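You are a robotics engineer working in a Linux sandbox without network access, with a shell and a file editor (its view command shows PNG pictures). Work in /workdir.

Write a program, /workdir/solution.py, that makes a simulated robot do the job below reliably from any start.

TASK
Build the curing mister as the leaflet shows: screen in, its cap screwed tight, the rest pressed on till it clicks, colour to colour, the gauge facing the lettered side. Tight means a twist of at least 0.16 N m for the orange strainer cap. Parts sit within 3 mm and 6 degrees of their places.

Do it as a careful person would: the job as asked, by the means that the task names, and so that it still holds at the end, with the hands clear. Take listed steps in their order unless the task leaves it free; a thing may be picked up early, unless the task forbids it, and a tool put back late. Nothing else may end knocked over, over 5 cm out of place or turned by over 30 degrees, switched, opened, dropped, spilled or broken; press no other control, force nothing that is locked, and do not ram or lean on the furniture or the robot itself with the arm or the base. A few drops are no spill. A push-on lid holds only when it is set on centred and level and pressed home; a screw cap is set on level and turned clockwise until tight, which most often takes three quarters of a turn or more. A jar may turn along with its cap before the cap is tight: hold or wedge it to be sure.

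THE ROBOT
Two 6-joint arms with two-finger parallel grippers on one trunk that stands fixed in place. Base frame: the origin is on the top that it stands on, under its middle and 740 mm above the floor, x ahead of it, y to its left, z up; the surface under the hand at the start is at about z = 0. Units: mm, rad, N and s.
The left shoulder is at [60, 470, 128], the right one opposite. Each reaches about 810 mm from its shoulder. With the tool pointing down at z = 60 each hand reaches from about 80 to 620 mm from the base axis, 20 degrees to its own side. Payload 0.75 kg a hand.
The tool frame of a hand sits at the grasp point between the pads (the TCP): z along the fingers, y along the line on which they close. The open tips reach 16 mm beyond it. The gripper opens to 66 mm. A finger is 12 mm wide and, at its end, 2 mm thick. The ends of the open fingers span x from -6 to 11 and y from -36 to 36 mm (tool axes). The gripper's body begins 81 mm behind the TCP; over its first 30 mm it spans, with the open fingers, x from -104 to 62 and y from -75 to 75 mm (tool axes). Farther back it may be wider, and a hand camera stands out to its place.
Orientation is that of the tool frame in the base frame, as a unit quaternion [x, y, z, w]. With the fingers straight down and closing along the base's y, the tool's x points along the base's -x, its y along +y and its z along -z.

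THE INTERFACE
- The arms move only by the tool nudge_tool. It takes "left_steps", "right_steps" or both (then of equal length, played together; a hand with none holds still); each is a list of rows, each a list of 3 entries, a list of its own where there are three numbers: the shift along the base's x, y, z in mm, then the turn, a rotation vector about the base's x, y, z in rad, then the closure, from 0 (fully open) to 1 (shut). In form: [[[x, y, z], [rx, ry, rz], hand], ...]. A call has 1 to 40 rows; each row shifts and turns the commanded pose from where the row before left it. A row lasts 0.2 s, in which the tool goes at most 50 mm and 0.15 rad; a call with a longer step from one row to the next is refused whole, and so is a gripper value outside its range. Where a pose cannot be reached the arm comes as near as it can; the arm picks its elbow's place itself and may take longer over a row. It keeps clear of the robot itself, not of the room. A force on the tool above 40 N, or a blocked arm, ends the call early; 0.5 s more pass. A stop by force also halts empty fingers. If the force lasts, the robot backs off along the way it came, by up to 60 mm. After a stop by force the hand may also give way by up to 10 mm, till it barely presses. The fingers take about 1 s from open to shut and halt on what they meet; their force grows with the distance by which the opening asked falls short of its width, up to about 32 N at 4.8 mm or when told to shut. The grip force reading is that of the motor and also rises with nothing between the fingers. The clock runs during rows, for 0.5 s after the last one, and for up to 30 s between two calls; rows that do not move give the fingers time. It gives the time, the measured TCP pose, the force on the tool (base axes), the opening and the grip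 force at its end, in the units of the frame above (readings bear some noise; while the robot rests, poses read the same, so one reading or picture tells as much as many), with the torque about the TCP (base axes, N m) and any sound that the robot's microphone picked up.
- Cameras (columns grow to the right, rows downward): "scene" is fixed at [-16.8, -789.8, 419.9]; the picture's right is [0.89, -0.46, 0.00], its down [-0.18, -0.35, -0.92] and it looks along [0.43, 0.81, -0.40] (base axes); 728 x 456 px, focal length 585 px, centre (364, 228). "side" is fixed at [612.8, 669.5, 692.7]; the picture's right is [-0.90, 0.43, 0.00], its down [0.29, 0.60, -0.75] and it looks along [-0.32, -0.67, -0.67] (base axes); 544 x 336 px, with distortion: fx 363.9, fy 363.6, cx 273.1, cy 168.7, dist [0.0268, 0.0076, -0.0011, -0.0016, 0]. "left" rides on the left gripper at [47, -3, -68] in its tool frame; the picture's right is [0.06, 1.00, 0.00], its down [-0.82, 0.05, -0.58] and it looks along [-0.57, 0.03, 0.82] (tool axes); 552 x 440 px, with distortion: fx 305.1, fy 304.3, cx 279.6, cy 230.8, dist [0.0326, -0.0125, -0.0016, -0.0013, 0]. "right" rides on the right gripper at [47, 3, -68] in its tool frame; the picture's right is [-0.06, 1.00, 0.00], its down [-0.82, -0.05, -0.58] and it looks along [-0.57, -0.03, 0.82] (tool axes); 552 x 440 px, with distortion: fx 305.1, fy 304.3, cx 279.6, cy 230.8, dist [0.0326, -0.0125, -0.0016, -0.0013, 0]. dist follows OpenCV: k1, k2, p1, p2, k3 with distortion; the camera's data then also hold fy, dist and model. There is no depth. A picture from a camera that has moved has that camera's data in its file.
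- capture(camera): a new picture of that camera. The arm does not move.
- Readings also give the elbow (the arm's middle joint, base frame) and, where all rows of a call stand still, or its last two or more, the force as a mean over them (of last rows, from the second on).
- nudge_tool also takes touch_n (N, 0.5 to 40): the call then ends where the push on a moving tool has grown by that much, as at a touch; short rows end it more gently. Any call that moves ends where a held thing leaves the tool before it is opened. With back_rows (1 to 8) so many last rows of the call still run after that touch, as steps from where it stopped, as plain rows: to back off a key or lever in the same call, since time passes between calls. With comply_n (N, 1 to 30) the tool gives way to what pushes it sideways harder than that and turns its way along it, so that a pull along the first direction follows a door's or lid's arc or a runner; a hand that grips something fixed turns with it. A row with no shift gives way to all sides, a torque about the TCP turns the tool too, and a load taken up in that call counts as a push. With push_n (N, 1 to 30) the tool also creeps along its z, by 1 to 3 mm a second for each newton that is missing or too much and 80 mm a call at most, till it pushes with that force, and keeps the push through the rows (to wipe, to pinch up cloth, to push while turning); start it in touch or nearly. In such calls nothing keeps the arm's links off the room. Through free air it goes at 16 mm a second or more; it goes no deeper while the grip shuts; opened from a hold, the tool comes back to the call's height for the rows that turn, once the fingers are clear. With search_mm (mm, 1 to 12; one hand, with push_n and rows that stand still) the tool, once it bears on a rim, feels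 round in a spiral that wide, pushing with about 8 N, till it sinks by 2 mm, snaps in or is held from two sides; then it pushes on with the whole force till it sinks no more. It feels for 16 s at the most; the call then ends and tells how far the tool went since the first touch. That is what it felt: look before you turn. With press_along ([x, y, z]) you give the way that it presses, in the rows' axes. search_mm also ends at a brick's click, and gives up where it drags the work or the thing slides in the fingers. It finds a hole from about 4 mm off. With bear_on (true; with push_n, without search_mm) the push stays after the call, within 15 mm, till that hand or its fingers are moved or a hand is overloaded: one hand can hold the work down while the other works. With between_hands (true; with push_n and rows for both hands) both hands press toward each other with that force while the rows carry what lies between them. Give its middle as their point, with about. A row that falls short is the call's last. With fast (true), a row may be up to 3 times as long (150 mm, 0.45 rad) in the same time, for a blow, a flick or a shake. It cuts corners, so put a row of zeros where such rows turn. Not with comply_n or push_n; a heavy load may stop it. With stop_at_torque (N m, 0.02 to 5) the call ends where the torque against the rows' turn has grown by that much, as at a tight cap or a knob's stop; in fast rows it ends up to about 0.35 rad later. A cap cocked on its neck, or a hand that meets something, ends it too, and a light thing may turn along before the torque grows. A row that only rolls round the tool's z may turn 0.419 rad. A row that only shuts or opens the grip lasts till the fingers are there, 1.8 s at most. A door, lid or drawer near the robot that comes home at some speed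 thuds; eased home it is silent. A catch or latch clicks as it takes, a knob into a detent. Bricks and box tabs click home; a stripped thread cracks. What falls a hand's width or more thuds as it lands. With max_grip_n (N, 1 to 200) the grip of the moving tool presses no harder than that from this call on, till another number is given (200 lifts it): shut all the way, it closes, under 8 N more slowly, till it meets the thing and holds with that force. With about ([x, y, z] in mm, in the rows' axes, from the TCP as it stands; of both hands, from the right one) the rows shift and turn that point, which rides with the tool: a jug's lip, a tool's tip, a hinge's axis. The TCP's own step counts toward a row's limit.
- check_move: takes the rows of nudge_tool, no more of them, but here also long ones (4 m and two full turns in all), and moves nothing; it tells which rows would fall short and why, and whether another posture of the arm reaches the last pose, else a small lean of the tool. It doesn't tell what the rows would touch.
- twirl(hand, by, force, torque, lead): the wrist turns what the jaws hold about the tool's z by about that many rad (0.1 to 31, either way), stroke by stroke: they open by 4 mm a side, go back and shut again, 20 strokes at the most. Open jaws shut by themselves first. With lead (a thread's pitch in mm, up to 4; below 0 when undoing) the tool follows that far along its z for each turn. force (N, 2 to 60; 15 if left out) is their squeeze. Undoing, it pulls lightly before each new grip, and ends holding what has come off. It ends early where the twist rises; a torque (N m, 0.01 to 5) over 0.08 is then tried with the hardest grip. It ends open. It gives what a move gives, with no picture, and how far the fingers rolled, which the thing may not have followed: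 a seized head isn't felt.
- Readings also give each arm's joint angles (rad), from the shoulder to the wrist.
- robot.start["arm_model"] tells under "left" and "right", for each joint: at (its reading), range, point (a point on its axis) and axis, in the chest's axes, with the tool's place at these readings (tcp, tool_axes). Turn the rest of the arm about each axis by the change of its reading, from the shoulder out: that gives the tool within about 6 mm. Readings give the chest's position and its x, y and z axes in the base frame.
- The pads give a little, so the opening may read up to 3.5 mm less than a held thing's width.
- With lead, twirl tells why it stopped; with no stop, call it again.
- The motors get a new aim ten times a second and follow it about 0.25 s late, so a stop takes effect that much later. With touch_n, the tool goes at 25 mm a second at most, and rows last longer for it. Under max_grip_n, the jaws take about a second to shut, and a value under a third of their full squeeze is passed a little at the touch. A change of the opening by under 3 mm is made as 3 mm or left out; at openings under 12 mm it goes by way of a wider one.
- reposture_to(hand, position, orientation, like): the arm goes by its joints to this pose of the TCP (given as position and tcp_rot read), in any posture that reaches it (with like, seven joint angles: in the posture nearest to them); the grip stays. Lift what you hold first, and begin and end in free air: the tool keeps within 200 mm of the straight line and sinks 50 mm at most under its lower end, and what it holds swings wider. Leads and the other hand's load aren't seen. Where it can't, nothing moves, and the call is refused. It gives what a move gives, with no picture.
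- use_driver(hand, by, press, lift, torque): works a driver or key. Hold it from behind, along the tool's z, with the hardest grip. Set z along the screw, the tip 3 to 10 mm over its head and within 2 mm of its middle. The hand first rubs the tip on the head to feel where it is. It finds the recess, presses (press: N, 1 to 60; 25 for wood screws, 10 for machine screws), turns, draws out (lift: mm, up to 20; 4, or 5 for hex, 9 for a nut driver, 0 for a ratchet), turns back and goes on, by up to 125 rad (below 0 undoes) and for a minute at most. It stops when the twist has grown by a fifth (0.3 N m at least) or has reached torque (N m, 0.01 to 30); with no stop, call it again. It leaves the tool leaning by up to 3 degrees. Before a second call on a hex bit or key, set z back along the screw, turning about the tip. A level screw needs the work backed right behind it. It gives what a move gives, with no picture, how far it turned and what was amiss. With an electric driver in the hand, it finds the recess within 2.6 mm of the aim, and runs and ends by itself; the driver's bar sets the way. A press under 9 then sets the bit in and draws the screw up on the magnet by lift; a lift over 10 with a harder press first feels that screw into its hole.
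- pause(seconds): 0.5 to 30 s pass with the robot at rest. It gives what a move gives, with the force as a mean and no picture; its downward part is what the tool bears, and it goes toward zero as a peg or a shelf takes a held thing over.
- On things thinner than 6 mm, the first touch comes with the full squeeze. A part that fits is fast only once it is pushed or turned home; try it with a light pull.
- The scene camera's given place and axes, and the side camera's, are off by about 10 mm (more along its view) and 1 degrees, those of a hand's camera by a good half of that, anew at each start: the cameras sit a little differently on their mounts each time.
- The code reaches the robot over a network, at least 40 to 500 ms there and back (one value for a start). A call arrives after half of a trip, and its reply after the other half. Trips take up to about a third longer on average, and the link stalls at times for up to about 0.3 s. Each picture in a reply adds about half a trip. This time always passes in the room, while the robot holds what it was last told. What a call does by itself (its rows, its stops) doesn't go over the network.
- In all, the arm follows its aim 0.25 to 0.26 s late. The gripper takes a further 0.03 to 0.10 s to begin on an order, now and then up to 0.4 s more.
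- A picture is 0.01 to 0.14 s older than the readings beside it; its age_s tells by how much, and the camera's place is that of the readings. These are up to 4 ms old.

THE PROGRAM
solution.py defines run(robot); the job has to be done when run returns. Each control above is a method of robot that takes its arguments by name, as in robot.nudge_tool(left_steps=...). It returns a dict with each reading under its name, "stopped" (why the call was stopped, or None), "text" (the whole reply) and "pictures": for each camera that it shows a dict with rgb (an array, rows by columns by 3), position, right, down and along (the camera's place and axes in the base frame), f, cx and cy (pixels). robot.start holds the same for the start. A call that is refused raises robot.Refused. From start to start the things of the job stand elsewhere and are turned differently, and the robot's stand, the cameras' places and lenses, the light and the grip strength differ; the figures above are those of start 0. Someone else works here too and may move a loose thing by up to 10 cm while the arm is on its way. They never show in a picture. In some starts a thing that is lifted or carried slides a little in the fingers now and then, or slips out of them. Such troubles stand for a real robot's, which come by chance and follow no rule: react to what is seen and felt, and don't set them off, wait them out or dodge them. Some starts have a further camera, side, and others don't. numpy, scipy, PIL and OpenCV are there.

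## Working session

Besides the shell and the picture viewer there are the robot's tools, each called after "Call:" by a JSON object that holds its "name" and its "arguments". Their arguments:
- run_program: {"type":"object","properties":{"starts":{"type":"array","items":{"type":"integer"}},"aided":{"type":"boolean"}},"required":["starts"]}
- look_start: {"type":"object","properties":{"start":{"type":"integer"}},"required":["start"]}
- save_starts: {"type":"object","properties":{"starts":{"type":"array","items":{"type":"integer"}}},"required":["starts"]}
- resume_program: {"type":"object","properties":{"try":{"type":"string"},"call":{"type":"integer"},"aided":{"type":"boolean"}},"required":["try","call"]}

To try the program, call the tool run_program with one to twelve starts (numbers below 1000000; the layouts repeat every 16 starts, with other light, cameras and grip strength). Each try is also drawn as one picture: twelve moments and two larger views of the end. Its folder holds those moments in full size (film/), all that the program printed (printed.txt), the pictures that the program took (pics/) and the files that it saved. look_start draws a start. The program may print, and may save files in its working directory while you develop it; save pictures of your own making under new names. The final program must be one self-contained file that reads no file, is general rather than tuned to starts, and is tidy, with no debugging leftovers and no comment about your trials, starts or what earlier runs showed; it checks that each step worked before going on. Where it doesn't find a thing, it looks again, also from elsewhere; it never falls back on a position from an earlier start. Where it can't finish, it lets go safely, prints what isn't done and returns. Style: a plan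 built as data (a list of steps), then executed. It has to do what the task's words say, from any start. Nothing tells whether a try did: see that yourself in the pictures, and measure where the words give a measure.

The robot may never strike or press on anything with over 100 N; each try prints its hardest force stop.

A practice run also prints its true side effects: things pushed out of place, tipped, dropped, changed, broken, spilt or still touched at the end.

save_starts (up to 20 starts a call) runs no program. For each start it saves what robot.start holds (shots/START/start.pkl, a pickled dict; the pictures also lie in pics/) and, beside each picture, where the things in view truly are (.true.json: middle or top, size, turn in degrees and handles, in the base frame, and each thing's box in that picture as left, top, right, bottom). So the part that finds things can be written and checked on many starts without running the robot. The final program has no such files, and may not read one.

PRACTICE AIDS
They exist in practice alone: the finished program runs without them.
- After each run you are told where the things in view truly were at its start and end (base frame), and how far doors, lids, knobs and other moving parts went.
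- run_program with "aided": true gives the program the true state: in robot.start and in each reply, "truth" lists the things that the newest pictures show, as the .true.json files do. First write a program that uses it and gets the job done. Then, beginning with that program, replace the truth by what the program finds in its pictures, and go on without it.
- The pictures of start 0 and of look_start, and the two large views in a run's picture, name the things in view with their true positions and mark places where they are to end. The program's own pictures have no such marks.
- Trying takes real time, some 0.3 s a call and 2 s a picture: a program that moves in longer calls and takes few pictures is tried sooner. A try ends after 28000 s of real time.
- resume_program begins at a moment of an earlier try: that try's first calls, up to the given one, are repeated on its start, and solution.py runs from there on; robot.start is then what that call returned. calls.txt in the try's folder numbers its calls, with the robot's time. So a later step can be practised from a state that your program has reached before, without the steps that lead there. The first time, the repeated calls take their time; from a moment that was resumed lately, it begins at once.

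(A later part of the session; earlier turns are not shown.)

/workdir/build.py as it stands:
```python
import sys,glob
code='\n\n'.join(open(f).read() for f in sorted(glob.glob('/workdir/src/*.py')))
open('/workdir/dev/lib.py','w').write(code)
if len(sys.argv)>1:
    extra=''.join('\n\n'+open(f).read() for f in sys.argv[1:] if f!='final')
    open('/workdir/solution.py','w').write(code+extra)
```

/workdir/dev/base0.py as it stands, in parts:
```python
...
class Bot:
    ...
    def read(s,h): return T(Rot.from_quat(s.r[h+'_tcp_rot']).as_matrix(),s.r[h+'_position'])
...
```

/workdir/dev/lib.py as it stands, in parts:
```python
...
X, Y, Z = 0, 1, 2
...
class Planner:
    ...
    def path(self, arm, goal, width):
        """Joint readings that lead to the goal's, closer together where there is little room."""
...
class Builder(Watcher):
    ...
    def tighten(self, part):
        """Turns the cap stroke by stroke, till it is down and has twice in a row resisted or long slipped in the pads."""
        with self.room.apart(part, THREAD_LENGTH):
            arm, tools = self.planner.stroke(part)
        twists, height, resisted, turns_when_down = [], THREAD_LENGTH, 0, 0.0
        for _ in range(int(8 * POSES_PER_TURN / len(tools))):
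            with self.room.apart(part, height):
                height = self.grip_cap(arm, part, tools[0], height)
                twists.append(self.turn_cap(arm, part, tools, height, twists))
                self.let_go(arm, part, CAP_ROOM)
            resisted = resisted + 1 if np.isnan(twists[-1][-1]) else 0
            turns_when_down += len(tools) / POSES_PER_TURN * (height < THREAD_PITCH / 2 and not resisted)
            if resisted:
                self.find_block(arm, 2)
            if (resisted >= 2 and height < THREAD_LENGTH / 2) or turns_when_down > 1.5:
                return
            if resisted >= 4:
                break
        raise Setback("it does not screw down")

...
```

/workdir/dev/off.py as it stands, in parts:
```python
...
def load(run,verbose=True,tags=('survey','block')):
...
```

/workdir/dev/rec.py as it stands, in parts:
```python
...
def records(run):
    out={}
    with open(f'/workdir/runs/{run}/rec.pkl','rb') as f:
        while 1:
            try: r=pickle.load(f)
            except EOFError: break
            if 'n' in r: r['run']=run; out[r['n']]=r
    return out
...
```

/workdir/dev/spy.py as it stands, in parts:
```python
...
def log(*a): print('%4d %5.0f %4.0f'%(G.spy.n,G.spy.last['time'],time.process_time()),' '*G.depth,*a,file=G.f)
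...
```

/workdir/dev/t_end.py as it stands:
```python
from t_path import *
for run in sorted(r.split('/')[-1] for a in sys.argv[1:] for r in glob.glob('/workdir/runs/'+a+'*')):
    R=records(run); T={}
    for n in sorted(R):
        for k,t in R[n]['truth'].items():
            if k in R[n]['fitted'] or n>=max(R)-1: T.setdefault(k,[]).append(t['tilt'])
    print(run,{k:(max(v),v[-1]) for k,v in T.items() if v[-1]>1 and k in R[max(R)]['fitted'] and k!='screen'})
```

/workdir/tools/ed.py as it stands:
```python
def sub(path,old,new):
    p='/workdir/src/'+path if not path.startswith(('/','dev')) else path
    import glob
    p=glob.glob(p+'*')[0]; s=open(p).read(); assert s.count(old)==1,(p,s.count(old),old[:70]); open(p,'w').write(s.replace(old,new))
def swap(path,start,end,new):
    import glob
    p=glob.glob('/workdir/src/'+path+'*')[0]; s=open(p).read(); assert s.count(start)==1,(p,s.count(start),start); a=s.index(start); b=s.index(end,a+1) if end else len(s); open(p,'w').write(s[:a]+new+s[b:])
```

```bash
cd /workdir && sed -n '183,235p' runs/028_start81/log.txt | cut -c1-200; echo ......; sed -n '312,332p' runs/028_start81/log.txt | cut -c1-200; echo; echo 87; sed -n '172,225p' runs/028_start87/log.txt | cut -c1-200
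```

```text
 420   764   65    wiggle_to> over [-0.4 -0.9 12. ] entry 10.5 F [-1.4, -2.4, 13.4] T [-0.23, 0.04, -0.17] w 19.6
 421   769   65    wiggle_to> over [ 0.3 -2.9  5.9] entry 10.5 F [6.3, 14.4, 14.7] T [-0.3, 0.22, -0.19] w 19.6
 421   769   65   press_home lean 34 q2 1.09
 422   770   65    push over [ 0.2 -1.7  4.9] tilt [ 0.4 -0.4  0.1] F [6.2, 13.6, 17.0] T [-0.26, 0.22, -0.2] w 19.5
 423   771   65    push over [ 0.4 -1.7  5. ] tilt [ 0.6 -0.4 -0.1] F [-1.1, -5.9, 13.1] T [0.41, -0.45, 0.31] w 19.5
 426   774   65    find_in_hand> #71 sup 0.90 n 165 change [ -3.6   0.1   0.8  -0.4 -13.3   0.2] y -0.5 w 19.5 err [ 8.4  0.3 -0.4] tilt 14/13
 426   774   65    take_in> #71 True sup 0.92 n 195 moved [ 0.1 -0.  -0.1 -0. ]
 426   774   65    press_on_ledge yellow riser 10.1
 430   779   65     push over [ 3.8  0.3 13.8] tilt [ 0.2 -0.5 -0.2] F [-1.0, -0.6, -8.8] T [0.23, -0.21, 0.17] w 34.5
 431   780   65      push over [ 4.6  1.9 19. ] tilt [ 1.1 -0.7 -0.2] F [6.1, 12.2, -4.4] T [-0.09, 0.17, -0.11] w 34.5
 432   781   65      push over [ 4.3  0.8 18.8] tilt [ 0.7 -0.6 -0.2] F [2.5, 5.7, -5.7] T [0.23, -0.19, 0.15] w 34.5
 433   782   65      push over [ 4.4  0.8 19.3] tilt [ 0.7 -0.6 -0.2] F [2.8, 6.7, -5.9] T [0.24, -0.17, 0.14] w 34.5
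 434   783   65      push over [ 3.8  0.8 19.5] tilt [ 0.9 -0.4 -0.2] F [7.1, 14.8, -2.8] T [0.0, -0.14, 0.05] w 34.5
 434   783   65     settle> False [-0.  -0.1  3.9]
 436   786   65     push over [ 7.8  0.6 15.4] tilt [ 1.7 -1.1 -0.6] F [5.5, 7.7, 17.8] T [-0.22, 0.27, -0.13] w 12.4
 437   787   65     push over [ 7.8  0.1 15.1] tilt [ 1.9 -1.1 -0.8] F [14.6, 22.3, 25.0] T [-0.23, 0.25, -0.16] w 12.4
 438   788   65     push over [ 7.9 -0.2 15. ] tilt [ 1.9 -1.1 -0.8] F [11.0, 13.6, 24.1] T [-0.03, -0.3, 0.07] w 12.4
 439   789   65     push over [ 7.5 -0.5 14.1] tilt [ 2.1 -0.6 -1.1] F [13.4, 17.1, 30.2] T [-0.35, -0.11, -0.17] w 12.6
 439   789   65   let_go F [13.4, 17.1, 30.2] T [-0.35, -0.11, -0.17] w 12.6
 444   796   66     take_in> #72 True sup 0.92 n 287 moved [-0.2  0.1  0.2  0.1]
 444   796   66    fit_on_seat> #72 [-0.1  0.1  1.3 -0.1  0.2  0. ]
 444   796   66   sits_right> True err [ 7.9  0.1 -1.5] tilt 0/0 TRUE off [-0. -0.  2.] tilt 0 yaw -158 blk [351.0, 95.0] -71.0
 444   796   66   SETBACK in press_on it does not click
 444   796   66  recover 
 446   798   66  press_on red riser
 446   798   66   inspect red riser
 453   813   67    locate> #74 red riser 0.85 err [11.7  2.1  0.7] tilt 91/92
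 453   813   67   route> right lean -54 r 10 cost 4.9 spot None
 453   813   67   pick red riser
 457   825   68    judge #75 0.81 moved [ 0.6 -0.1 -0.3 -0.6 -0.2 -0.1] err [12.3  2.  -0.1] tilt 92/92
 458   826   68    settle> True [ 0.1 -1.1  0.9]
 460   829   68    settle> True [ 0.3 -0.3  0.1]
 463   832   68    find_in_hand> #76 sup 0.84 n 205 change [ 0.3  0.  -1.  -0.1  0.1 -0.2] y 0.1 w 19.9 err [12.2  2.4 -0.6] tilt 92/92
 463   832   68   lower_onto 
 467   850   71    find_in_hand> #77 sup 0.80 n 196 change [ 0.2  0.1  0.1 -0.   0.2 -0. ] y 0.1 w 19.9 err [ 8.3 -0.1  1.2] tilt 0/0
 467   850   71    take_in> #77 True sup 0.90 n 223 moved [ 0.7 -0.8  1.2 -0.2]
 469   853   71    find_in_hand> #78 sup 0.75 n 183 change [ 0.1  0.  -0.   0.   0.   0. ] y 0.1 w 19.9 err [7.7 0.2 0.6] tilt 0/1
 469   853   71    take_in> #78 True sup 0.92 n 139 moved [ 0.2 -0.3  0.4 -0.1]
 475   860   71    settle> False [-0.6  0.8 -0.4]
 476   865   71    wiggle_to> over [-0.6 -2.6  1.3] entry 10.5 F [3.4, 12.5, 7.7] T [-0.17, -0.01, -0.37] w 19.9
 476   865   71   press_home lean 55 q2 1.07
 477   866   71    push over [-0.8 -2.5  1.4] tilt [ 0.1  0.1 -0. ] F [-6.1, -19.9, 10.0] T [0.19, -0.16, 0.32] w 19.9
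 478   867   71    !! stopped None heard snap
 478   867   71    push over [-0.6 -2.4  0.1] tilt [ 0.2  0.4 -0.2] F [2.2, 5.5, 16.4] T [-0.25, -0.26, -0.27] w 19.9
 478   867   71   let_go F [2.2, 5.5, 16.4] T [-0.25, -0.26, -0.27] w 19.9
 483   873   72     take_in> #79 True sup 0.94 n 317 moved [-0.2 -0.4  0.4 -0. ]
 483   873   72    fit_on_seat> #79 [-0.4 -0.3  1.2  0.4 -0.7 -0. ]
 483   873   72   sits_right> True err [7.2 0.8 0.1] tilt 0/0 TRUE off [ 0. -1.  0.] tilt 0 yaw -107 blk [350.0, 93.0] -71.0
 483   873   72  press_on> DONE red riser
 483   873   72  press_on yellow riser
 483   873   72   inspect yellow riser
 491   894   73    locate> #81 yellow riser 0.85 err [5.4 0.9 1.9] tilt 1/0
 491   894   73   route> right lean 34 r 10 cost 2.2 spot None
......
 590  1080   86    take_in> #103 True sup 0.84 n 209 moved [-0.5 -0.   0.3 -0.1]
 592  1082   86    find_in_hand> #104 sup 0.74 n 94 change [-0.  -0.  -0.   0.1 -0.  -0.1] y -0.0 w 17.8 err [ 7.8  0.7 -0.3] tilt 0/4
 592  1082   86    take_in> #104 True sup 0.89 n 288 moved [-0.1  0.  -0.1  0. ]
 596  1086   86    settle> True [-0.2  0.   0.2]
 597  1092   86    wiggle_to> over [-0.1  0.7  8. ] entry 10.0 F [-2.7, -7.8, 4.5] T [-0.12, 0.05, -0.2] w 17.8
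 598  1098   86    wiggle_to> over [ 0.8 -1.1  4.6] entry 10.0 F [-3.8, -15.7, 4.2] T [0.26, -0.16, 0.23] w 17.8
 598  1098   86   press_home lean 46 q2 1.07
 599  1099   86    push over [ 0.8 -0.9  4.5] tilt [ 0.2 -0.2 -0. ] F [3.7, 11.0, 14.3] T [-0.3, 0.23, -0.25] w 17.8
 600  1100   86    push over [ 1.  -1.1  4.3] tilt [ 0.4  0.1 -0.4] F [1.5, 2.9, 15.4] T [-0.01, -0.3, 0.09] w 17.8
 601  1101   86    push over [ 1.4 -1.2  4.1] tilt [ 0.5  0.5 -0.6] F [1.3, -6.6, 14.7] T [0.4, -0.45, 0.32] w 17.8
 602  1102   86    push over [ 1.5 -1.7  3.6] tilt [ 0.6  0.8 -0.8] F [5.5, 5.6, 22.1] T [0.36, -0.51, 0.26] w 17.8
 603  1103   86    !! stopped stopped in row 2 (right hand): the force on the tool passed its limit at 40 N (the readings are from after the stop); the commanded pose is now the measured one heard Non
 603  1103   86    push over [ 1.  -2.8  1.4] tilt [ 0.9  1.5 -1. ] F [4.2, 9.8, 0.3] T [-0.28, 0.34, -0.2] w 17.6
 606  1105   86    find_in_hand> #105 sup 0.81 n 84 change [ -3.3   0.    0.1   0.2 -10.9  -0.2] y 0.0 w 17.6 err [ 7.2  1.2 -0.1] tilt 10/12
 606  1105   86    take_in> #105 True sup 0.88 n 316 moved [-0.1 -0.1 -0.1 -0. ]
 606  1105   86    press_on_ledge red nozzle 7.8
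 610  1111   86     push over [ 1.3 -1.1 13.5] tilt [-0.1  0.4 -1.1] F [-0.5, -0.9, -9.7] T [0.18, -0.14, 0.18] w 32.5
 611  1112   86      push over [ 1.  -0.6 15.4] tilt [-0.2  0.6 -0.9] F [-0.5, -0.4, -9.3] T [0.24, -0.18, 0.21] w 32.5
 612  1113   86      push over [ 1.1  1.1 19.7] tilt [ 0.7  0.5 -0.9] F [6.7, 16.7, -3.7] T [-0.32, 0.01, -0.21] w 32.5
 613  1114   86      push over [ 1.3 -1.  19.5] tilt [ 0.4  0.6 -1.5] F [-1.3, -3.3, -6.9] T [0.24, -0.18, 0.23] w 32.5
 614  1115   86      push over [ 1.4 -0.6 20.2] tilt [ 0.6  0.6 -1.5] F [-0.4, -2.5, -5.8] T [-0.25, 0.13, -0.28] w 32.5

87
 425   851   63    wiggle_to> over [ 0.8 -1.5  4.8] entry 10.5 F [4.4, 5.6, 9.0] T [-0.33, 0.22, 0.01] w 19.8
 425   851   63   press_home lean 45 q2 1.13
 426   852   63    push over [ 0.8 -1.5  4.8] tilt [-0.2 -0.1 -0.1] F [4.0, 4.9, 12.9] T [-0.33, 0.25, 0.01] w 19.8
 427   854   63    push over [ 0.8 -1.5  4.7] tilt [-0.1 -0.1  0.1] F [7.1, 14.4, 17.1] T [-0.36, 0.07, 0.08] w 19.8
 428   855   63    push over [ 0.7 -2.1  4.2] tilt [-0.1  0.2 -0.1] F [2.9, 8.0, 18.4] T [0.72, -0.5, 0.06] w 19.8
 429   856   63    push over [ 0.2 -4.3  2.3] tilt [-0.7  0.8 -0.4] F [4.9, 10.2, 21.5] T [0.85, -0.42, 0.05] w 19.4
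 432   859   63    find_in_hand> #65 sup 0.74 n 148 change [ -3.9  -0.    2.8   0.3 -11.5  -0.2] y -0.1 w 19.4 err [ 9.5  2.5 -2.9] tilt 10/12
 432   859   64    take_in> #65 True sup 0.88 n 188 moved [ 0.1  0.  -0.1 -0.1]
 432   859   64    press_on_ledge yellow riser 6.6
 436   866   64     push over [-0.3 -3.2 12. ] tilt [-1.   0.8 -0.1] F [0.2, -0.6, -9.8] T [0.4, -0.18, 0.01] w 34.6
 437   867   64      push over [-0.7 -0.9 14.8] tilt [-0.7  1.   0.2] F [-14.6, -21.1, 0.3] T [0.3, -0.24, 0.01] w 34.6
 437   867   64     settle> True [ 0.3 -0.8  1.2]
 439   870   64     push over [-0.  -1.1 12.2] tilt [-0.7  0.8  1. ] F [-1.7, -3.0, 11.7] T [-0.4, 0.21, 0.07] w 12.5
 440   872   64     push over [ 0.1 -1.1 12. ] tilt [-0.9  0.9  0.8] F [-4.8, -9.4, 11.2] T [0.74, -0.43, -0.01] w 12.5
 441   873   64     push over [-0.1 -1.7 11.6] tilt [-1.2  1.2  0.7] F [-2.4, -2.7, 16.0] T [0.78, -0.59, 0.07] w 12.5
 442   874   64     push over [-0.4 -2.5 11.2] tilt [-1.4  1.3  0.8] F [9.0, 13.2, 23.1] T [0.83, -0.55, 0.04] w 12.5
 443   876   64     push over [-0.9 -3.8 10.1] tilt [-1.7  1.5  0.5] F [15.9, 22.3, 28.4] T [0.64, -0.32, 0.07] w 12.5
 444   877   64     !! stopped stopped in row 2 (right hand): the force on the tool passed its limit at 40 N (the readings are from after the stop); the commanded pose is now the measured one heard No
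 444   877   64     push over [-1.2 -4.1  8.4] tilt [-2.1  1.7  0.6] F [6.7, 7.7, 1.0] T [-0.46, 0.47, -0.02] w 12.5
 444   877   64   let_go F [6.7, 7.7, 1.0] T [-0.46, 0.47, -0.02] w 12.5
 449   883   64     take_in> #66 True sup 0.89 n 265 moved [ 0.1 -0.  -0.  -0. ]
 449   883   64    fit_on_seat> #66 [ 0.  -0.3  1.5 -0.1 -0.1 -0. ]
 449   883   64   sits_right> True err [ 9.1  1.7 -1.8] tilt 0/0 TRUE off [ 1. -0.  2.] tilt 0 yaw 90 blk [342.0, 98.0] -20.0
 449   883   64   SETBACK in press_on it does not click
 449   883   64  recover 
 451   886   64  press_on red riser
 451   886   64   inspect red riser
 458   904   65    locate> #68 red riser 0.86 err [ 9.1 -0.3 -1.9] tilt 91/92
 458   904   65   route> right lean -54 r 10 cost 5.3 spot None
 458   904   65   pick red riser
 462   917   66    judge #69 0.82 moved [ 0.4  1.1  1.1  0.2  0.3 -0.1] err [ 9.5  0.9 -0.6] tilt 91/92
 463   919   66    settle> True [ 0.3  0.1 -0.5]
 465   922   66    settle> True [-0.2 -0.5 -0.9]
 468   926   66    find_in_hand> #70 sup 0.83 n 193 change [ 0.2 -0.4  0.4  1.   0.   1.4] y -0.3 w 19.8 err [ 9.7 -0.   0.1] tilt 91/92
 468   926   66   lower_onto 
 472   944   67    find_in_hand> #71 sup 0.81 n 183 change [-0.1  0.   0.2 -0.1 -0.1 -0.1] y -0.3 w 19.8 err [9.1 0.8 0.8] tilt 0/1
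 472   944   67    take_in> #71 True sup 0.89 n 202 moved [ 0.2  0.1  0.4 -0. ]
 474   947   67    find_in_hand> #72 sup 0.84 n 170 change [ 0.3  0.  -0.2 -0.   0.2 -0. ] y -0.3 w 19.8 err [8.3 0.1 0.3] tilt 0/1
 474   947   67    take_in> #72 True sup 0.90 n 147 moved [ 0.1 -0.  -0.3  0. ]
 480   955   67    settle> False [ 0.6 -0.5 -1.6]
 481   961   67    wiggle_to> over [-0.8 -0.9  2. ] entry 10.5 F [1.6, 2.5, 6.4] T [0.26, 0.14, 0.31] w 19.8
 481   961   67   press_home lean 53 q2 1.31
 482   962   67    push over [-0.8 -0.9  1.7] tilt [ 0.3 -0.2 -0. ] F [1.0, 8.3, 10.1] T [-0.3, -0.21, -0.29] w 19.8
 483   964   67    push over [-0.9 -1.   1.8] tilt [ 0.2 -0.1 -0.1] F [2.6, 10.5, 14.6] T [0.1, -0.01, -0.01] w 19.8
 484   965   67    !! stopped None heard snap
 484   965   67    push over [-1.2 -1.2  0.9] tilt [ 0.1  0.  -0.2] F [-0.3, 3.6, 17.3] T [-0.11, -0.32, -0.17] w 19.8
 484   965   67   let_go F [-0.3, 3.6, 17.3] T [-0.11, -0.32, -0.17] w 19.8
 489   972   67     take_in> #73 True sup 0.91 n 322 moved [-0.2 -0.3  0.2 -0.1]
 489   972   67    fit_on_seat> #73 [-0.3 -0.5  1.   0.6 -0.2  0. ]
 489   972   67   sits_right> True err [ 8.8  1.7 -0.2] tilt 0/0 TRUE off [ 1. -0.  0.] tilt 0 yaw -129 blk [341.0, 95.0] -20.0
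 489   972   67  press_on> DONE red riser
 489   972   67  press_on yellow riser
 489   972   67   inspect yellow riser
 500   997   68    locate> #75 yellow riser 0.71 err [8.5 1.1 0. ] tilt 0/0
```

```bash
cd /workdir && sed -n '218,250p' runs/028_start86/log.txt | cut -c1-200; cd dev; python3 t_end.py 028 2>&1 | tail -14; cd ..; for s in 81 82 83 85 86 87 88 89 90 91; do echo -n "$s: "; grep "turn_cap" runs/028_start$s/log.txt | tail -3 | sed 's/.*turn_cap> //; s/ nan//g' | tr '\n' '|'; echo; done
```

```text
 468   813   75    find_in_hand> #77 sup 0.91 n 190 change [ -8.5  -0.2  -1.1   0.5 -21.8  -0.4] y -0.0 w 18.6 err [-4.3  3.   0.1] tilt 20/21
 468   813   75    take_in> #77 True sup 0.77 n 300 moved [-0.1  0.   0.  -0. ]
 468   813   75    press_on_ledge red riser 11.9
 472   818   75     push over [-3.5  1.8 21.2] tilt [ 0.3 -1.6  0.9] F [-2.3, -1.6, -7.7] T [0.07, -0.33, -0.25] w 34.5
 473   819   75      push over [-3.4  2.7 23.6] tilt [ 0.5 -1.6  0.9] F [14.5, 13.9, -3.3] T [-0.24, 0.11, 0.15] w 34.5
 474   820   75      push over [-3.5  2.7 23.8] tilt [ 0.5 -1.6  0.9] F [12.3, 13.2, -4.6] T [0.13, -0.26, -0.17] w 34.5
 475   821   75      push over [-3.6  2.6 24. ] tilt [ 0.6 -1.6  1. ] F [14.0, 15.0, -2.7] T [0.01, -0.11, -0.06] w 34.5
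 476   822   75      push over [-4.5  2.  24.5] tilt [ 0.2 -1.4  0.9] F [7.5, 8.9, -4.9] T [0.24, -0.16, -0.17] w 34.5
 476   822   75     settle> False [-0.7  0.2  4.8]
 478   825   75     push over [-3.4  2.8 23.1] tilt [ 1.2 -1.7  1. ] F [9.6, 5.5, 26.0] T [-0.6, 0.36, 0.36] w 11.4
 479   826   75     push over [-3.1  2.9 22.3] tilt [ 1.1 -1.9  0.6] F [-0.3, -4.9, 27.2] T [-0.01, 0.31, -0.03] w 11.4
 480   827   75     push over [-3.   3.  21.1] tilt [ 1.  -2.5  0.8] F [0.4, -1.6, 34.0] T [-0.21, 0.63, 0.23] w 11.4
 480   827   75   let_go F [0.4, -1.6, 34.0] T [-0.21, 0.63, 0.23] w 11.4
 485   832   75     take_in> #78 True sup 0.89 n 558 moved [-0.1 -0.1  0.1  0. ]
 485   832   75    fit_on_seat> #78 [-0.4  0.1  6.6  7.9 14.4 -0. ]
 489   842   75     take_in> #79 True sup 0.89 n 749 moved [0.2 1.7 1.2 0.2]
 489   842   75    fit_on_seat> #79 None
 492   851   76     take_in> #80 True sup 0.92 n 691 moved [-0.3  0.5  0.2 -0.1]
 492   851   76    fit_on_seat> #80 None
 492   851   76   sits_right> False err [-14.7   7.8  -5.1] tilt 0/17 TRUE off [ 9. -6.  5.] tilt 17 yaw -23 blk [320.0, 26.0] -160.0
 492   851   76   SETBACK in press_on it is not seen on its seat
 492   851   76  recover 
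 494   853   76  press_on red riser
 494   853   76   inspect red riser
 500   863   77    locate> #82 red riser 0.74 err [-3.7  1.7  0.8] tilt 18/17
 500   863   77   route> right lean 12 r 10 cost 1.3 spot None
 500   863   77   pick red riser
 504   871   77    judge #83 0.72 moved [-0.7  1.1 -0.3 -0.1 -0.4 -0. ] err [-4.6  2.9  0.6] tilt 17/17
 505   873   77    settle> True [-0.3 -0.1 -0. ]
 507   876   77    settle> True [-0.7 -0.1 -0.3]
 510   879   77    find_in_hand> #84 sup 0.97 n 208 change [ 0.   0.6  0.3 -2.  -1.3  0.4] y 0.7 w 19.5 err [-3.8  2.  -0.4] tilt 16/16
 510   879   77   lower_onto 
 513   886   78    find_in_hand> #85 sup 0.94 n 214 change [-0.1 -0.  -0.   0.1 -0.1 -0. ] y 0.6 w 19.5 err [-4.4  2.5  0.2] tilt 1/0
028_start80 {}
028_start81 {'red nozzle': (4, 3)}
028_start82 {'green nozzle': (4, 2)}
028_start83 {}
028_start84 {}
028_start85 {}
028_start86 {}
028_start87 {'red nozzle': (2, 2)}
028_start88 {'green nozzle': (3, 2), 'yellow nozzle': (3, 2), 'red nozzle': (4, 2)}
028_start89 {}
028_start90 {'green nozzle': (6, 2), 'yellow nozzle': (5, 2)}
028_start91 {}
81: [ 1. 13.  4. 16.  5.  6. 13. 13.  6. 14.  6. 22.  0.] w 40.2|[nan] w 40.2|[nan] w 41.4|
82: [27. 19. 15.  5. 11. 13. 26. 16.  0.] w 40.3|[nan] w 40.7|[nan] w 41.4|
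83: [11. 16.  8.  8. 11.  4. 10. 12. 13. 14. 13. 16.  0.] w 40.3|[ 9. 13.  8.  9.  5.  3.  7.  9.  9. 14.] w 40.5|[nan] w 40.5|
85: [ 3.  4. 12. 15. 10. 17. 13. 10. 10. 14.  8. 25.  0.] w 40.1|[nan] w 40.7|[nan] w 40.7|
86: [13.  6.  4.  5.  4. 12. 11. 16. 19.  0.] w 41.4|[nan] w 41.4|[nan] w 40.5|
87: [ 9.  6. 14.  6. 10.  6. 14.  7.  5. 12. 12. 15.  0.] w 40.3|[ 8. 13.  6. 12.  3. 12. 14. 13.  8. 10.] w 40.7|[20.] w 41.4|
88: [18.  6.  5.  9. 11. 10.  6.  6.  2.  9. 12.  2.  0.] w 40.1|[ 5. 10. 16. 10.  4.  7.  6.  8.  1. 11.] w 40.1|[19. 21. 23.] w 41.2|
89: [13. 17. 12. 12. 17. 15.  8.  3.  8. 12.  5. 15.  0.] w 40.3|[nan] w 40.6|[nan] w 40.3|
90: [ 6.  6. 11. 14. 18.  7. 10. 12. 14. 15. 33. 16.  0.] w 40.7|[nan] w 41.4|[19. 28.] w 41.4|
91: [19. 16.  6.  7. 10. 15. 22. 28. 28.  0.] w 41.6|[19. 16.] w 40.5|[nan] w 41.3|
```

```bash
cd /workdir/dev && cat t_end.py; cat > t_creep.py <<'EOF'
from t_path import *
for run in sorted(r.split('/')[-1] for a in sys.argv[1:] for r in glob.glob('/workdir/runs/'+a+'*')):
    R=records(run); out={}
    for n,r in R.items():
        for k,t in r['truth'].items():
            if k in r['fitted'] and k!='screen': out.setdefault(k,[]).append((n,t['tilt'],t['centre'][2]))
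    for k,v in out.items():
        if max(t for _,t,_ in v)>=3: print(run,k,'last pic',max(R),' '.join('%d:%d/%d'%x for x in v[::max(1,len(v)//9)]+v[-1:]))
EOF
python3 t_creep.py 028 027; cd ..; python3 - <<'EOF'
import pickle
f=open('/workdir/runs/028_start90/rec.pkl','rb')
last=None
while 1:
    try: r=pickle.load(f)
    except EOFError: break
    if 'n' in r and 'green nozzle' in r['truth']: last=r['truth']['green nozzle']
print(last)
EOF
```

```text
from t_path import *
for run in sorted(r.split('/')[-1] for a in sys.argv[1:] for r in glob.glob('/workdir/runs/'+a+'*')):
    R=records(run); T={}
    for n in sorted(R):
        for k,t in R[n]['truth'].items():
            if k in R[n]['fitted'] or n>=max(R)-1: T.setdefault(k,[]).append(t['tilt'])
    print(run,{k:(max(v),v[-1]) for k,v in T.items() if v[-1]>1 and k in R[max(R)]['fitted'] and k!='screen'})
027_start71 green nozzle last pic 165 105:3/173 111:3/173 117:3/173 123:2/173 129:2/173 135:2/173 141:2/173 147:2/173 153:2/173 159:2/173 165:2/173 165:2/173
027_start72 yellow nozzle last pic 155 90:4/148 97:4/148 104:3/148 111:3/148 118:3/148 125:2/148 132:2/148 139:2/148 146:2/148 153:2/148 155:2/148
027_start72 red nozzle last pic 155 110:3/123 115:3/123 120:3/123 125:2/123 130:2/123 135:2/123 140:2/123 145:2/123 150:2/123 155:2/123 155:2/123
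027_start73 green nozzle last pic 157 86:3/173 94:2/173 102:2/173 110:2/173 118:2/173 126:2/173 134:2/173 142:2/173 150:1/173 157:1/173
027_start73 yellow nozzle last pic 157 96:8/148 102:6/149 110:6/149 116:5/149 122:5/149 128:5/149 134:4/149 140:4/149 146:4/149 152:3/149 157:3/149
027_start73 red nozzle last pic 157 104:7/124 110:7/124 116:6/124 122:6/124 128:5/124 134:5/124 140:4/124 146:4/124 152:4/124 157:3/123
027_start75 green nozzle last pic 158 87:6/173 95:4/173 103:3/173 111:3/173 119:3/173 127:2/173 135:2/173 143:2/173 151:2/173 158:2/173
027_start75 yellow nozzle last pic 158 97:4/148 103:4/148 109:4/148 115:3/148 121:3/148 127:3/148 133:3/148 139:3/148 145:3/148 151:3/148 157:2/148 158:2/148
027_start77 green nozzle last pic 147 82:3/173 89:2/173 96:2/173 103:2/173 110:2/173 117:2/173 124:2/173 131:2/173 138:2/173 145:1/173 147:1/173
028_start81 red nozzle last pic 149 107:4/123 111:4/123 115:4/123 119:4/123 123:3/123 127:3/123 131:3/123 135:3/123 139:3/123 143:3/123 147:3/123 149:3/123
028_start82 green nozzle last pic 155 87:4/173 94:4/173 101:3/173 108:3/173 115:3/173 122:3/173 129:3/173 136:2/173 143:2/173 150:2/173 155:2/173
028_start86 green nozzle last pic 172 99:3/173 107:3/173 115:2/173 123:2/173 131:2/173 139:2/173 147:1/173 155:1/173 163:1/173 171:1/173 172:1/173
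028_start88 green nozzle last pic 143 83:3/173 89:3/173 95:2/173 101:2/173 107:2/173 113:2/173 119:2/173 125:2/173 131:2/173 137:2/173 143:2/173 143:2/173
028_start88 yellow nozzle last pic 143 90:3/148 96:3/148 102:2/148 108:2/148 114:2/148 120:2/148 126:2/148 132:2/148 138:2/148 143:2/148
028_start88 red nozzle last pic 143 98:4/123 103:4/123 108:4/123 113:3/123 118:3/123 123:3/123 128:3/123 133:3/123 138:2/123 143:2/123 143:2/123
028_start90 green nozzle last pic 155 80:6/173 88:5/173 96:4/173 104:3/173 112:2/173 120:2/173 128:2/173 136:2/173 144:2/173 152:2/173 155:2/173
028_start90 yellow nozzle last pic 155 91:5/148 98:5/148 105:3/148 112:3/148 119:3/148 126:2/148 133:2/148 140:2/148 147:2/148 154:2/148 155:2/148
{'name': 'green nozzle', 'centre': [459.0, -107.0, 173.0], 'size': [19.0, 19.0, 28.0], 'yaw': -126.0, 'tilt': 2, 'foot_top_z': [159.0, 188.0]}
```

```bash
cd /workdir && sed -n '/press_on green nozzle/,/DONE yellow nozzle/p' runs/028_start90/log.txt | cut -c1-200
```

```text
 429   878   61  press_on green nozzle
 429   878   61   inspect green nozzle
 436   897   64    locate> #73 green nozzle 0.93 err [0.7 3.6 1. ] tilt 91/90
 436   897   64   route> right lean 44 r 10 cost 4.5 spot None
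 436   897   64   pick green nozzle
 440   907   64    judge #74 0.98 moved [ 0.8 -0.3  0.6  0.7  0.3 -0.2] err [1.5 3.2 1.5] tilt 91/90
 441   910   64    settle> True [ 0.3 -0.1  0.2]
 443   913   64    settle> True [0.6 0.3 1.1]
 446   916   64    find_in_hand> #75 sup 0.81 n 99 change [ 1.6  0.1  0.6 -0.2  0.1  0.2] y 0.0 w 17.9 err [1.  3.  0.8] tilt 92/90
 446   916   64   lower_onto 
 449   925   65    find_in_hand> #76 sup 0.81 n 103 change [ 0.2 -0.  -0.2 -0.1  2.1  0.1] y 0.0 w 17.9 err [-1.2  3.9  0.4] tilt 2/1
 449   925   65    take_in> #76 True sup 0.87 n 221 moved [0.3 0.  0.2 0.1]
 451   928   65    find_in_hand> #77 sup 0.83 n 104 change [ 0.  -0.1  0.   0.1  0.3 -0.1] y -0.0 w 17.9 err [-2.3  3.6 -0.2] tilt 1/3
 451   928   65    take_in> #77 True sup 0.91 n 285 moved [ 0.2 -0.   0.1  0.1]
 453   931   65    settle> True [0.2 0.5 0.2]
 454   937   65    wiggle_to> over [ 1.2 -0.3  5. ] entry 10.0 F [1.6, 2.0, 8.3] T [-0.28, 0.14, 0.01] w 17.9
 454   937   65   press_home lean 47 q2 1.72
 455   938   65    push over [ 1.3 -0.2  4.9] tilt [ 0.1 -0.1  0. ] F [5.1, 4.4, 13.4] T [-0.17, 0.18, -0.04] w 17.9
 456   940   65    push over [ 1.6 -0.3  4.3] tilt [ 0.1 -0.1 -0.1] F [6.5, 5.3, 16.2] T [0.15, -0.17, -0.06] w 17.9
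 457   941   65    push over [ 2.  -1.3  3.3] tilt [-0.2  0.4 -0.2] F [3.9, 4.5, 17.0] T [0.48, -0.59, 0.01] w 17.7
 460   944   65    find_in_hand> #78 sup 0.82 n 95 change [ -3.   -0.    1.4   0.3 -14.3  -0.2] y -0.0 w 17.7 err [-1.8  3.7 -0.1] tilt 13/15
 460   944   65    take_in> #78 True sup 0.94 n 378 moved [ 0.1  0.   0.5 -0. ]
 460   944   65    press_on_ledge green nozzle 8.7
 464   951   65     push over [-0.4 -1.1 15.8] tilt [-0.5  0.8 -0.4] F [0.8, -0.8, -8.6] T [0.29, -0.23, 0.0] w 32.9
 465   952   65      push over [-1.2  0.7 17.7] tilt [-0.3  0.8  0. ] F [-0.3, 0.8, -8.8] T [0.13, -0.31, 0.02] w 32.9
 466   954   65      push over [-0.4  0.3 18.6] tilt [-0.4  0.5  0. ] F [1.9, 0.2, -7.0] T [0.08, 0.04, -0.03] w 32.9
 466   954   65     settle> True [ 0.2 -0.3 -1. ]
 468   956   65     push over [-0.3  1.  19.3] tilt [ 0.2  0.3 -0.2] F [-0.6, -2.6, 11.4] T [0.12, 0.0, 0.01] w 6.9
 469   958   65     !! stopped None heard snap
 469   958   65     push over [-1.4 -0.1 15.4] tilt [-0.1  0.6  0.1] F [2.3, -0.9, 13.8] T [0.58, -0.42, -0.01] w 6.9
 469   958   65   let_go F [2.3, -0.9, 13.8] T [0.58, -0.42, -0.01] w 6.9
 474   965   65     take_in> #79 True sup 0.92 n 317 moved [-0.3 -0.   0.2 -0.1]
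 474   965   65    fit_on_seat> #79 [ 0.7  0.3 -0.1 -0.6 -2.4  0. ]
 474   965   65   sits_right> True err [-2.   3.5 -0.8] tilt 0/6 TRUE off [-0. -2.  1.] tilt 6 yaw -42 blk [421.0, 12.0] -84.0
 474   965   65  press_on> DONE green nozzle
 474   965   65  press_on yellow nozzle
 474   965   65   inspect yellow nozzle
 481   978   66    locate> #81 yellow nozzle 0.89 err [1.1 2.1 1.4] tilt 90/90
 481   978   67   route> right lean 54 r 10 cost 7.3 spot (array([ 333., -263.,   12.]), array([0., 0., 1.]))
 481   978   67   pick yellow nozzle
 485   986   67    judge #82 0.92 moved [-0.4  0.1 -0.4 -0.9  1.3 -0.4] err [0.7 2.1 0.6] tilt 92/90
 487   990   67    settle> True [ 1.2 -0.3  1.5]
 488   992   67    settle> True [ 0.4 -0.3  0.8]
 491   995   67    find_in_hand> #83 sup 0.83 n 89 change [-0.2  0.  -1.3 -0.1 -2.4  0.1] y -0.0 w 17.9 err [1.5 3.  1.2] tilt 90/90
 491   995   67   set_down [ 333.16 -263.09   12.  ]
 494  1005   67    find_in_hand> #84 sup 0.84 n 93 change [ 0.3  0.1 -0.4 -0.1  1.3  0.2] y 0.0 w 17.9 err [1.4 2.2 0.7] tilt 1/1
 495  1008   67    settle> True [0.1 0.7 2.3]
 496  1010   67    let_go F [-2.2, -0.8, 10.6] T [-0.18, 0.09, 0.1] w 17.9
 501  1016   68    judge #85 0.99 moved [-1.2 -1.9  0.8  0.1 -0.1 -0. ] err [1.1 2.5 0.8] tilt 0/0
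 501  1016   68   route> right lean 24 r 10 cost 2.2 spot None
 501  1016   68   pick yellow nozzle
 504  1021   68    judge #86 0.95 moved [-0.8  0.1 -0.1 -0.2 -0.  -0. ] err [0.3 2.6 0.6] tilt 0/0
 505  1023   68    settle> True [0.4 1.1 0.5]
 506  1025   68    settle> True [0.5 0.9 0.8]
 509  1029   68    find_in_hand> #87 sup 0.87 n 110 change [ 1.5  0.  -0.3 -0.  -0.4  0. ] y 0.0 w 17.9 err [0.5 2.3 1.2] tilt 0/0
 509  1029   68   lower_onto 
 512  1036   68    find_in_hand> #88 sup 0.91 n 106 change [ 0.2 -0.   0.1  0.1  0.5 -0. ] y 0.0 w 17.9 err [-3.   3.3  0.6] tilt 0/0
 512  1036   69    take_in> #88 True sup 0.95 n 515 moved [-0.1  0.2  0.4  0. ]
 514  1040   69    find_in_hand> #89 sup 0.85 n 106 change [ 0.1  0.  -0.  -0.   0.3  0. ] y 0.0 w 17.9 err [-2.5  3.3 -0.3] tilt 1/0
 514  1040   69    take_in> #89 True sup 0.93 n 487 moved [0.1 0.1 0.3 0. ]
 516  1043   69    settle> True [-0.6  0.1 -0.7]
 517  1049   69    wiggle_to> over [0.4 0.6 9.9] entry 10.0 F [6.2, 5.2, 13.3] T [-0.18, 0.05, 0.03] w 17.9
 518  1055   69    wiggle_to> over [0.8 0.6 4.4] entry 10.0 F [-8.6, -8.1, 1.8] T [0.26, -0.44, -0.06] w 17.9
 518  1055   69   press_home lean 24 q2 1.07
 519  1056   69    push over [0.4 1.2 3.8] tilt [ 0.2 -0.3  0.2] F [11.2, 9.3, 19.0] T [-0.32, 0.29, 0.01] w 17.9
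 520  1057   69    push over [0.9 0.7 3.4] tilt [ 0.  -0.3  0.1] F [2.0, 1.0, 14.2] T [0.38, -0.09, -0.03] w 17.9
 521  1059   69    !! stopped None heard snap
 521  1059   69    push over [ 1.   0.5 -0. ] tilt [-0.3 -0.1  0.1] F [3.6, 5.1, 15.4] T [0.49, -0.21, -0.07] w 17.9
 521  1059   69   let_go F [3.6, 5.1, 15.4] T [0.49, -0.21, -0.07] w 17.9
 526  1066   69     take_in> #90 True sup 0.90 n 582 moved [-0.1 -0.1  0.4 -0. ]
 526  1066   69    fit_on_seat> #90 [ 0.1  0.6  0.6  3.9 -1.  -0. ]
 526  1066   69   sits_right> True err [-2.3  3.7 -0.8] tilt 0/5 TRUE off [-1. -2.  1.] tilt 5 yaw -12 blk [421.0, 11.0] -84.0
 526  1066   69  press_on> DONE yellow nozzle
```

```bash
cd /workdir/dev && cat > t_tight.py <<'EOF'
from t_path import *
for run in sorted(r.split('/')[-1] for a in sys.argv[1:] for r in glob.glob('/workdir/runs/'+a+'*')):
    L=open(f'/workdir/runs/{run}/log.txt').read().split('\n'); Y=[]; S=[]
    for l in L:
        m=re.search(r'grip_cap> h (\S+) .* yaw (\S+) blk',l)
        if m: Y.append(float(m.group(2)))
        m=re.search(r'turn_cap> \[(.*)\]',l)
        if m: v=np.array(m.group(1).split(),float); S.append(int(15*(np.isfinite(v).sum()-1 if np.isfinite(v[-1]) else np.isfinite(v).sum()+1)))
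    if not Y: continue
    R=records(run); t=[r['truth'] for r in R.values() if 'strainer cap' in r['truth'] and 'mister block' in r['truth']][-1]
    Y.append(t['strainer cap']['yaw']-t['mister block']['yaw'])
    turned=[int((a-b+20)%360-20) for a,b in zip(Y,Y[1:])]
    print(run,'total',sum(turned),' '.join('%d/%d'%x for x in zip(turned,S)))
EOF
python3 t_tight.py 028 027
```

```text
027_start67 total 1081 179/180 174/180 180/180 180/180 180/180 178/180 9/60 1/60 0/60 0/165 0/15
027_start70 total 1080 129/135 134/135 136/135 135/135 136/135 134/135 135/135 128/135 14/45 -1/15
027_start71 total 1072 181/180 30/15 180/180 179/180 180/180 180/180 134/120 8/15
027_start72 total 1075 180/180 180/180 180/180 180/180 181/180 174/165 0/15
027_start73 total 1091 180/180 180/180 180/180 179/180 180/180 180/180 10/15 2/15
027_start74 total 1093 170/180 74/60 179/180 178/180 179/180 179/180 134/135 0/15
027_start75 total 1079 138/135 132/135 136/135 134/135 135/135 129/135 134/135 131/135 10/15 0/45
027_start76 total 1093 176/180 178/180 179/180 180/180 180/180 179/180 14/15 7/15
027_start77 total 1081 173/180 178/180 180/180 180/180 180/180 179/180 8/15 3/15
027_start78 total 1094 180/180 180/180 181/180 180/180 180/180 179/165 14/15
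027_start79 total 1079 153/150 164/165 165/165 165/165 166/165 165/165 89/75 12/15
028_start81 total 1079 179/180 178/180 178/180 179/180 173/180 175/180 13/15 4/15
028_start82 total 1092 120/120 120/120 120/120 120/120 119/120 121/120 119/120 120/120 119/120 12/15 2/15
028_start83 total 1077 180/180 180/180 182/180 179/180 180/180 175/165 1/15
028_start85 total 1093 183/180 179/180 180/180 178/180 181/180 180/180 10/15 2/15
028_start86 total 1094 126/135 134/135 136/135 134/135 136/135 134/135 136/135 133/135 20/15 5/15
028_start87 total 1074 179/180 181/180 180/180 180/180 180/180 174/165 0/30
028_start88 total 1080 180/180 178/180 181/180 180/180 179/180 179/165 3/60
028_start89 total 1094 173/180 178/180 180/180 180/180 180/180 180/180 23/15 0/15
028_start90 total 1080 181/180 179/180 180/180 180/180 181/180 165/180 9/15 5/45
028_start91 total 1144 136/135 137/135 136/135 134/135 138/135 135/135 133/135 134/135 57/45 4/15
```

```bash
cd /workdir && for s in runs/028_start{81,82,83,85,86,87,88,89,90,91}; do echo -n "${s: -2}: "; grep -o "\(grip_cap\|sits_right\)>.*blk.*" $s/log.txt | sed 's/grip_cap.*blk/g/; s/sits_right.*blk/s/; s/\.0//g; s/ \[/[/; s/, /,/; s/\] /]/' | uniq | tr '\n' ' '; echo; done
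```

```text
81: s[356,97]-70 g[356,97]-70 g[355,98]-70 g[354,98]-70 s[351,96]-71 s[351,95]-71 s[350,93]-71 s[349,93]-72 s[348,92]-72 s[347,90]-72 s[347,90]-73 s[346,89]-73 s[345,89]-73 
82: s[371,68]-179 g[370,69]-178 g[370,70]-178 g[370,71]-178 g[369,72]-178 s[368,70]-177 s[367,68]-177 s[367,67]-177 s[366,66]-176 s[366,65]-176 s[365,65]-176 s[366,65]-176 s[365,66]-176 s[364,67]-176 
83: s[323,78]-172 g[322,79]-172 g[321,82]-170 g[321,83]-170 g[320,84]-170 s[319,80]-169 s[318,77]-168 s[319,77]-168 s[318,77]-168 s[318,78]-169 s[316,82]-169 s[316,83]-169 s[315,84]-168 
85: s[375,56]50 g[374,57]50 g[374,58]49 g[377,64]48 g[376,65]48 s[376,64]48 s[375,61]48 s[374,61]48 s[374,62]48 s[373,60]48 s[371,58]48 s[371,57]48 s[370,58]47 
86: s[323,22]-163 g[322,23]-162 g[322,24]-162 g[321,25]-162 g[321,26]-161 g[320,26]-161 g[320,27]-161 s[320,26]-160 s[319,25]-160 s[319,24]-160 s[319,25]-160 s[319,24]-160 s[318,25]-160 s[318,26]-160 
87: s[341,100]-16 g[341,101]-17 g[341,102]-17 g[342,102]-17 g[343,103]-17 g[344,103]-18 s[343,101]-19 s[342,98]-20 s[341,95]-20 s[340,95]-20 s[340,93]-21 s[339,91]-22 s[338,89]-22 s[337,87]-23 s[337,88]-23 
88: s[335,80]-58 g[334,81]-57 g[335,79]-58 g[335,80]-58 g[336,80]-58 g[337,80]-58 s[336,78]-59 s[334,76]-60 s[333,76]-60 s[332,75]-61 s[332,74]-61 s[331,72]-61 s[330,71]-62 s[330,70]-62 s[329,70]-62 s[329,69]-62 
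89: s[401,55]79 g[400,56]79 g[399,54]79 g[398,53]78 g[397,51]78 g[396,51]78 g[396,50]78 g[395,49]78 s[395,47]78 s[394,46]78 s[392,43]78 s[393,43]78 s[391,40]79 s[390,38]79 s[389,39]79 s[387,37]79 
90: s[432,14]-83 g[432,14]-83 g[430,15]-82 g[430,16]-82 g[429,16]-82 g[429,17]-82 s[425,15]-83 s[423,14]-84 s[422,12]-84 s[421,12]-84 s[421,11]-84 s[420,11]-84 s[420,12]-84 s[419,11]-85 s[418,10]-85 s[418,11]-84 
91: s[324,3]178 g[324,3]178 g[324,4]178 g[324,3]178 g[324,4]178 g[325,4]178 g[326,5]179 g[326,6]179 g[327,6]179 s[327,6]179 s[326,4]180 s[325,4]180 s[325,3]179 s[325,4]179 s[324,5]179 s[324,6]178 
```

```bash
cd /workdir && cat > /tmp/e6.py <<'EOF'
exec(open('/workdir/tools/ed.py').read())
sub('80','(resisted >= 2 and height','(resisted >= 3 and height')
sub('80','if resisted >= 4:','if resisted >= 5:')
sub('80','is down and has twice in a row resisted or long slipped in the pads.','is down and has thrice in a row resisted, or long slipped in the pads.')
EOF
python3 /tmp/e6.py; python3 build.py dev/spy.py && cd /tmp && python3 -c "import sys; sys.path.insert(0,'/workdir'); import solution" && cp -r /workdir/src /tmp/src_029; cd /workdir/dev && python3 t_inspect.py 028 2>&1 | tail
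```

```text
028_start85 85 yellow nozzle near False m 0.46 [-4.23  7.3   1.82] [79. 90.]
028_start86 128 gauge near True m 0.55 [-5.82  1.89  0.17] [1. 0.]
150 cases; mean merit 0.894; time 0.54
```

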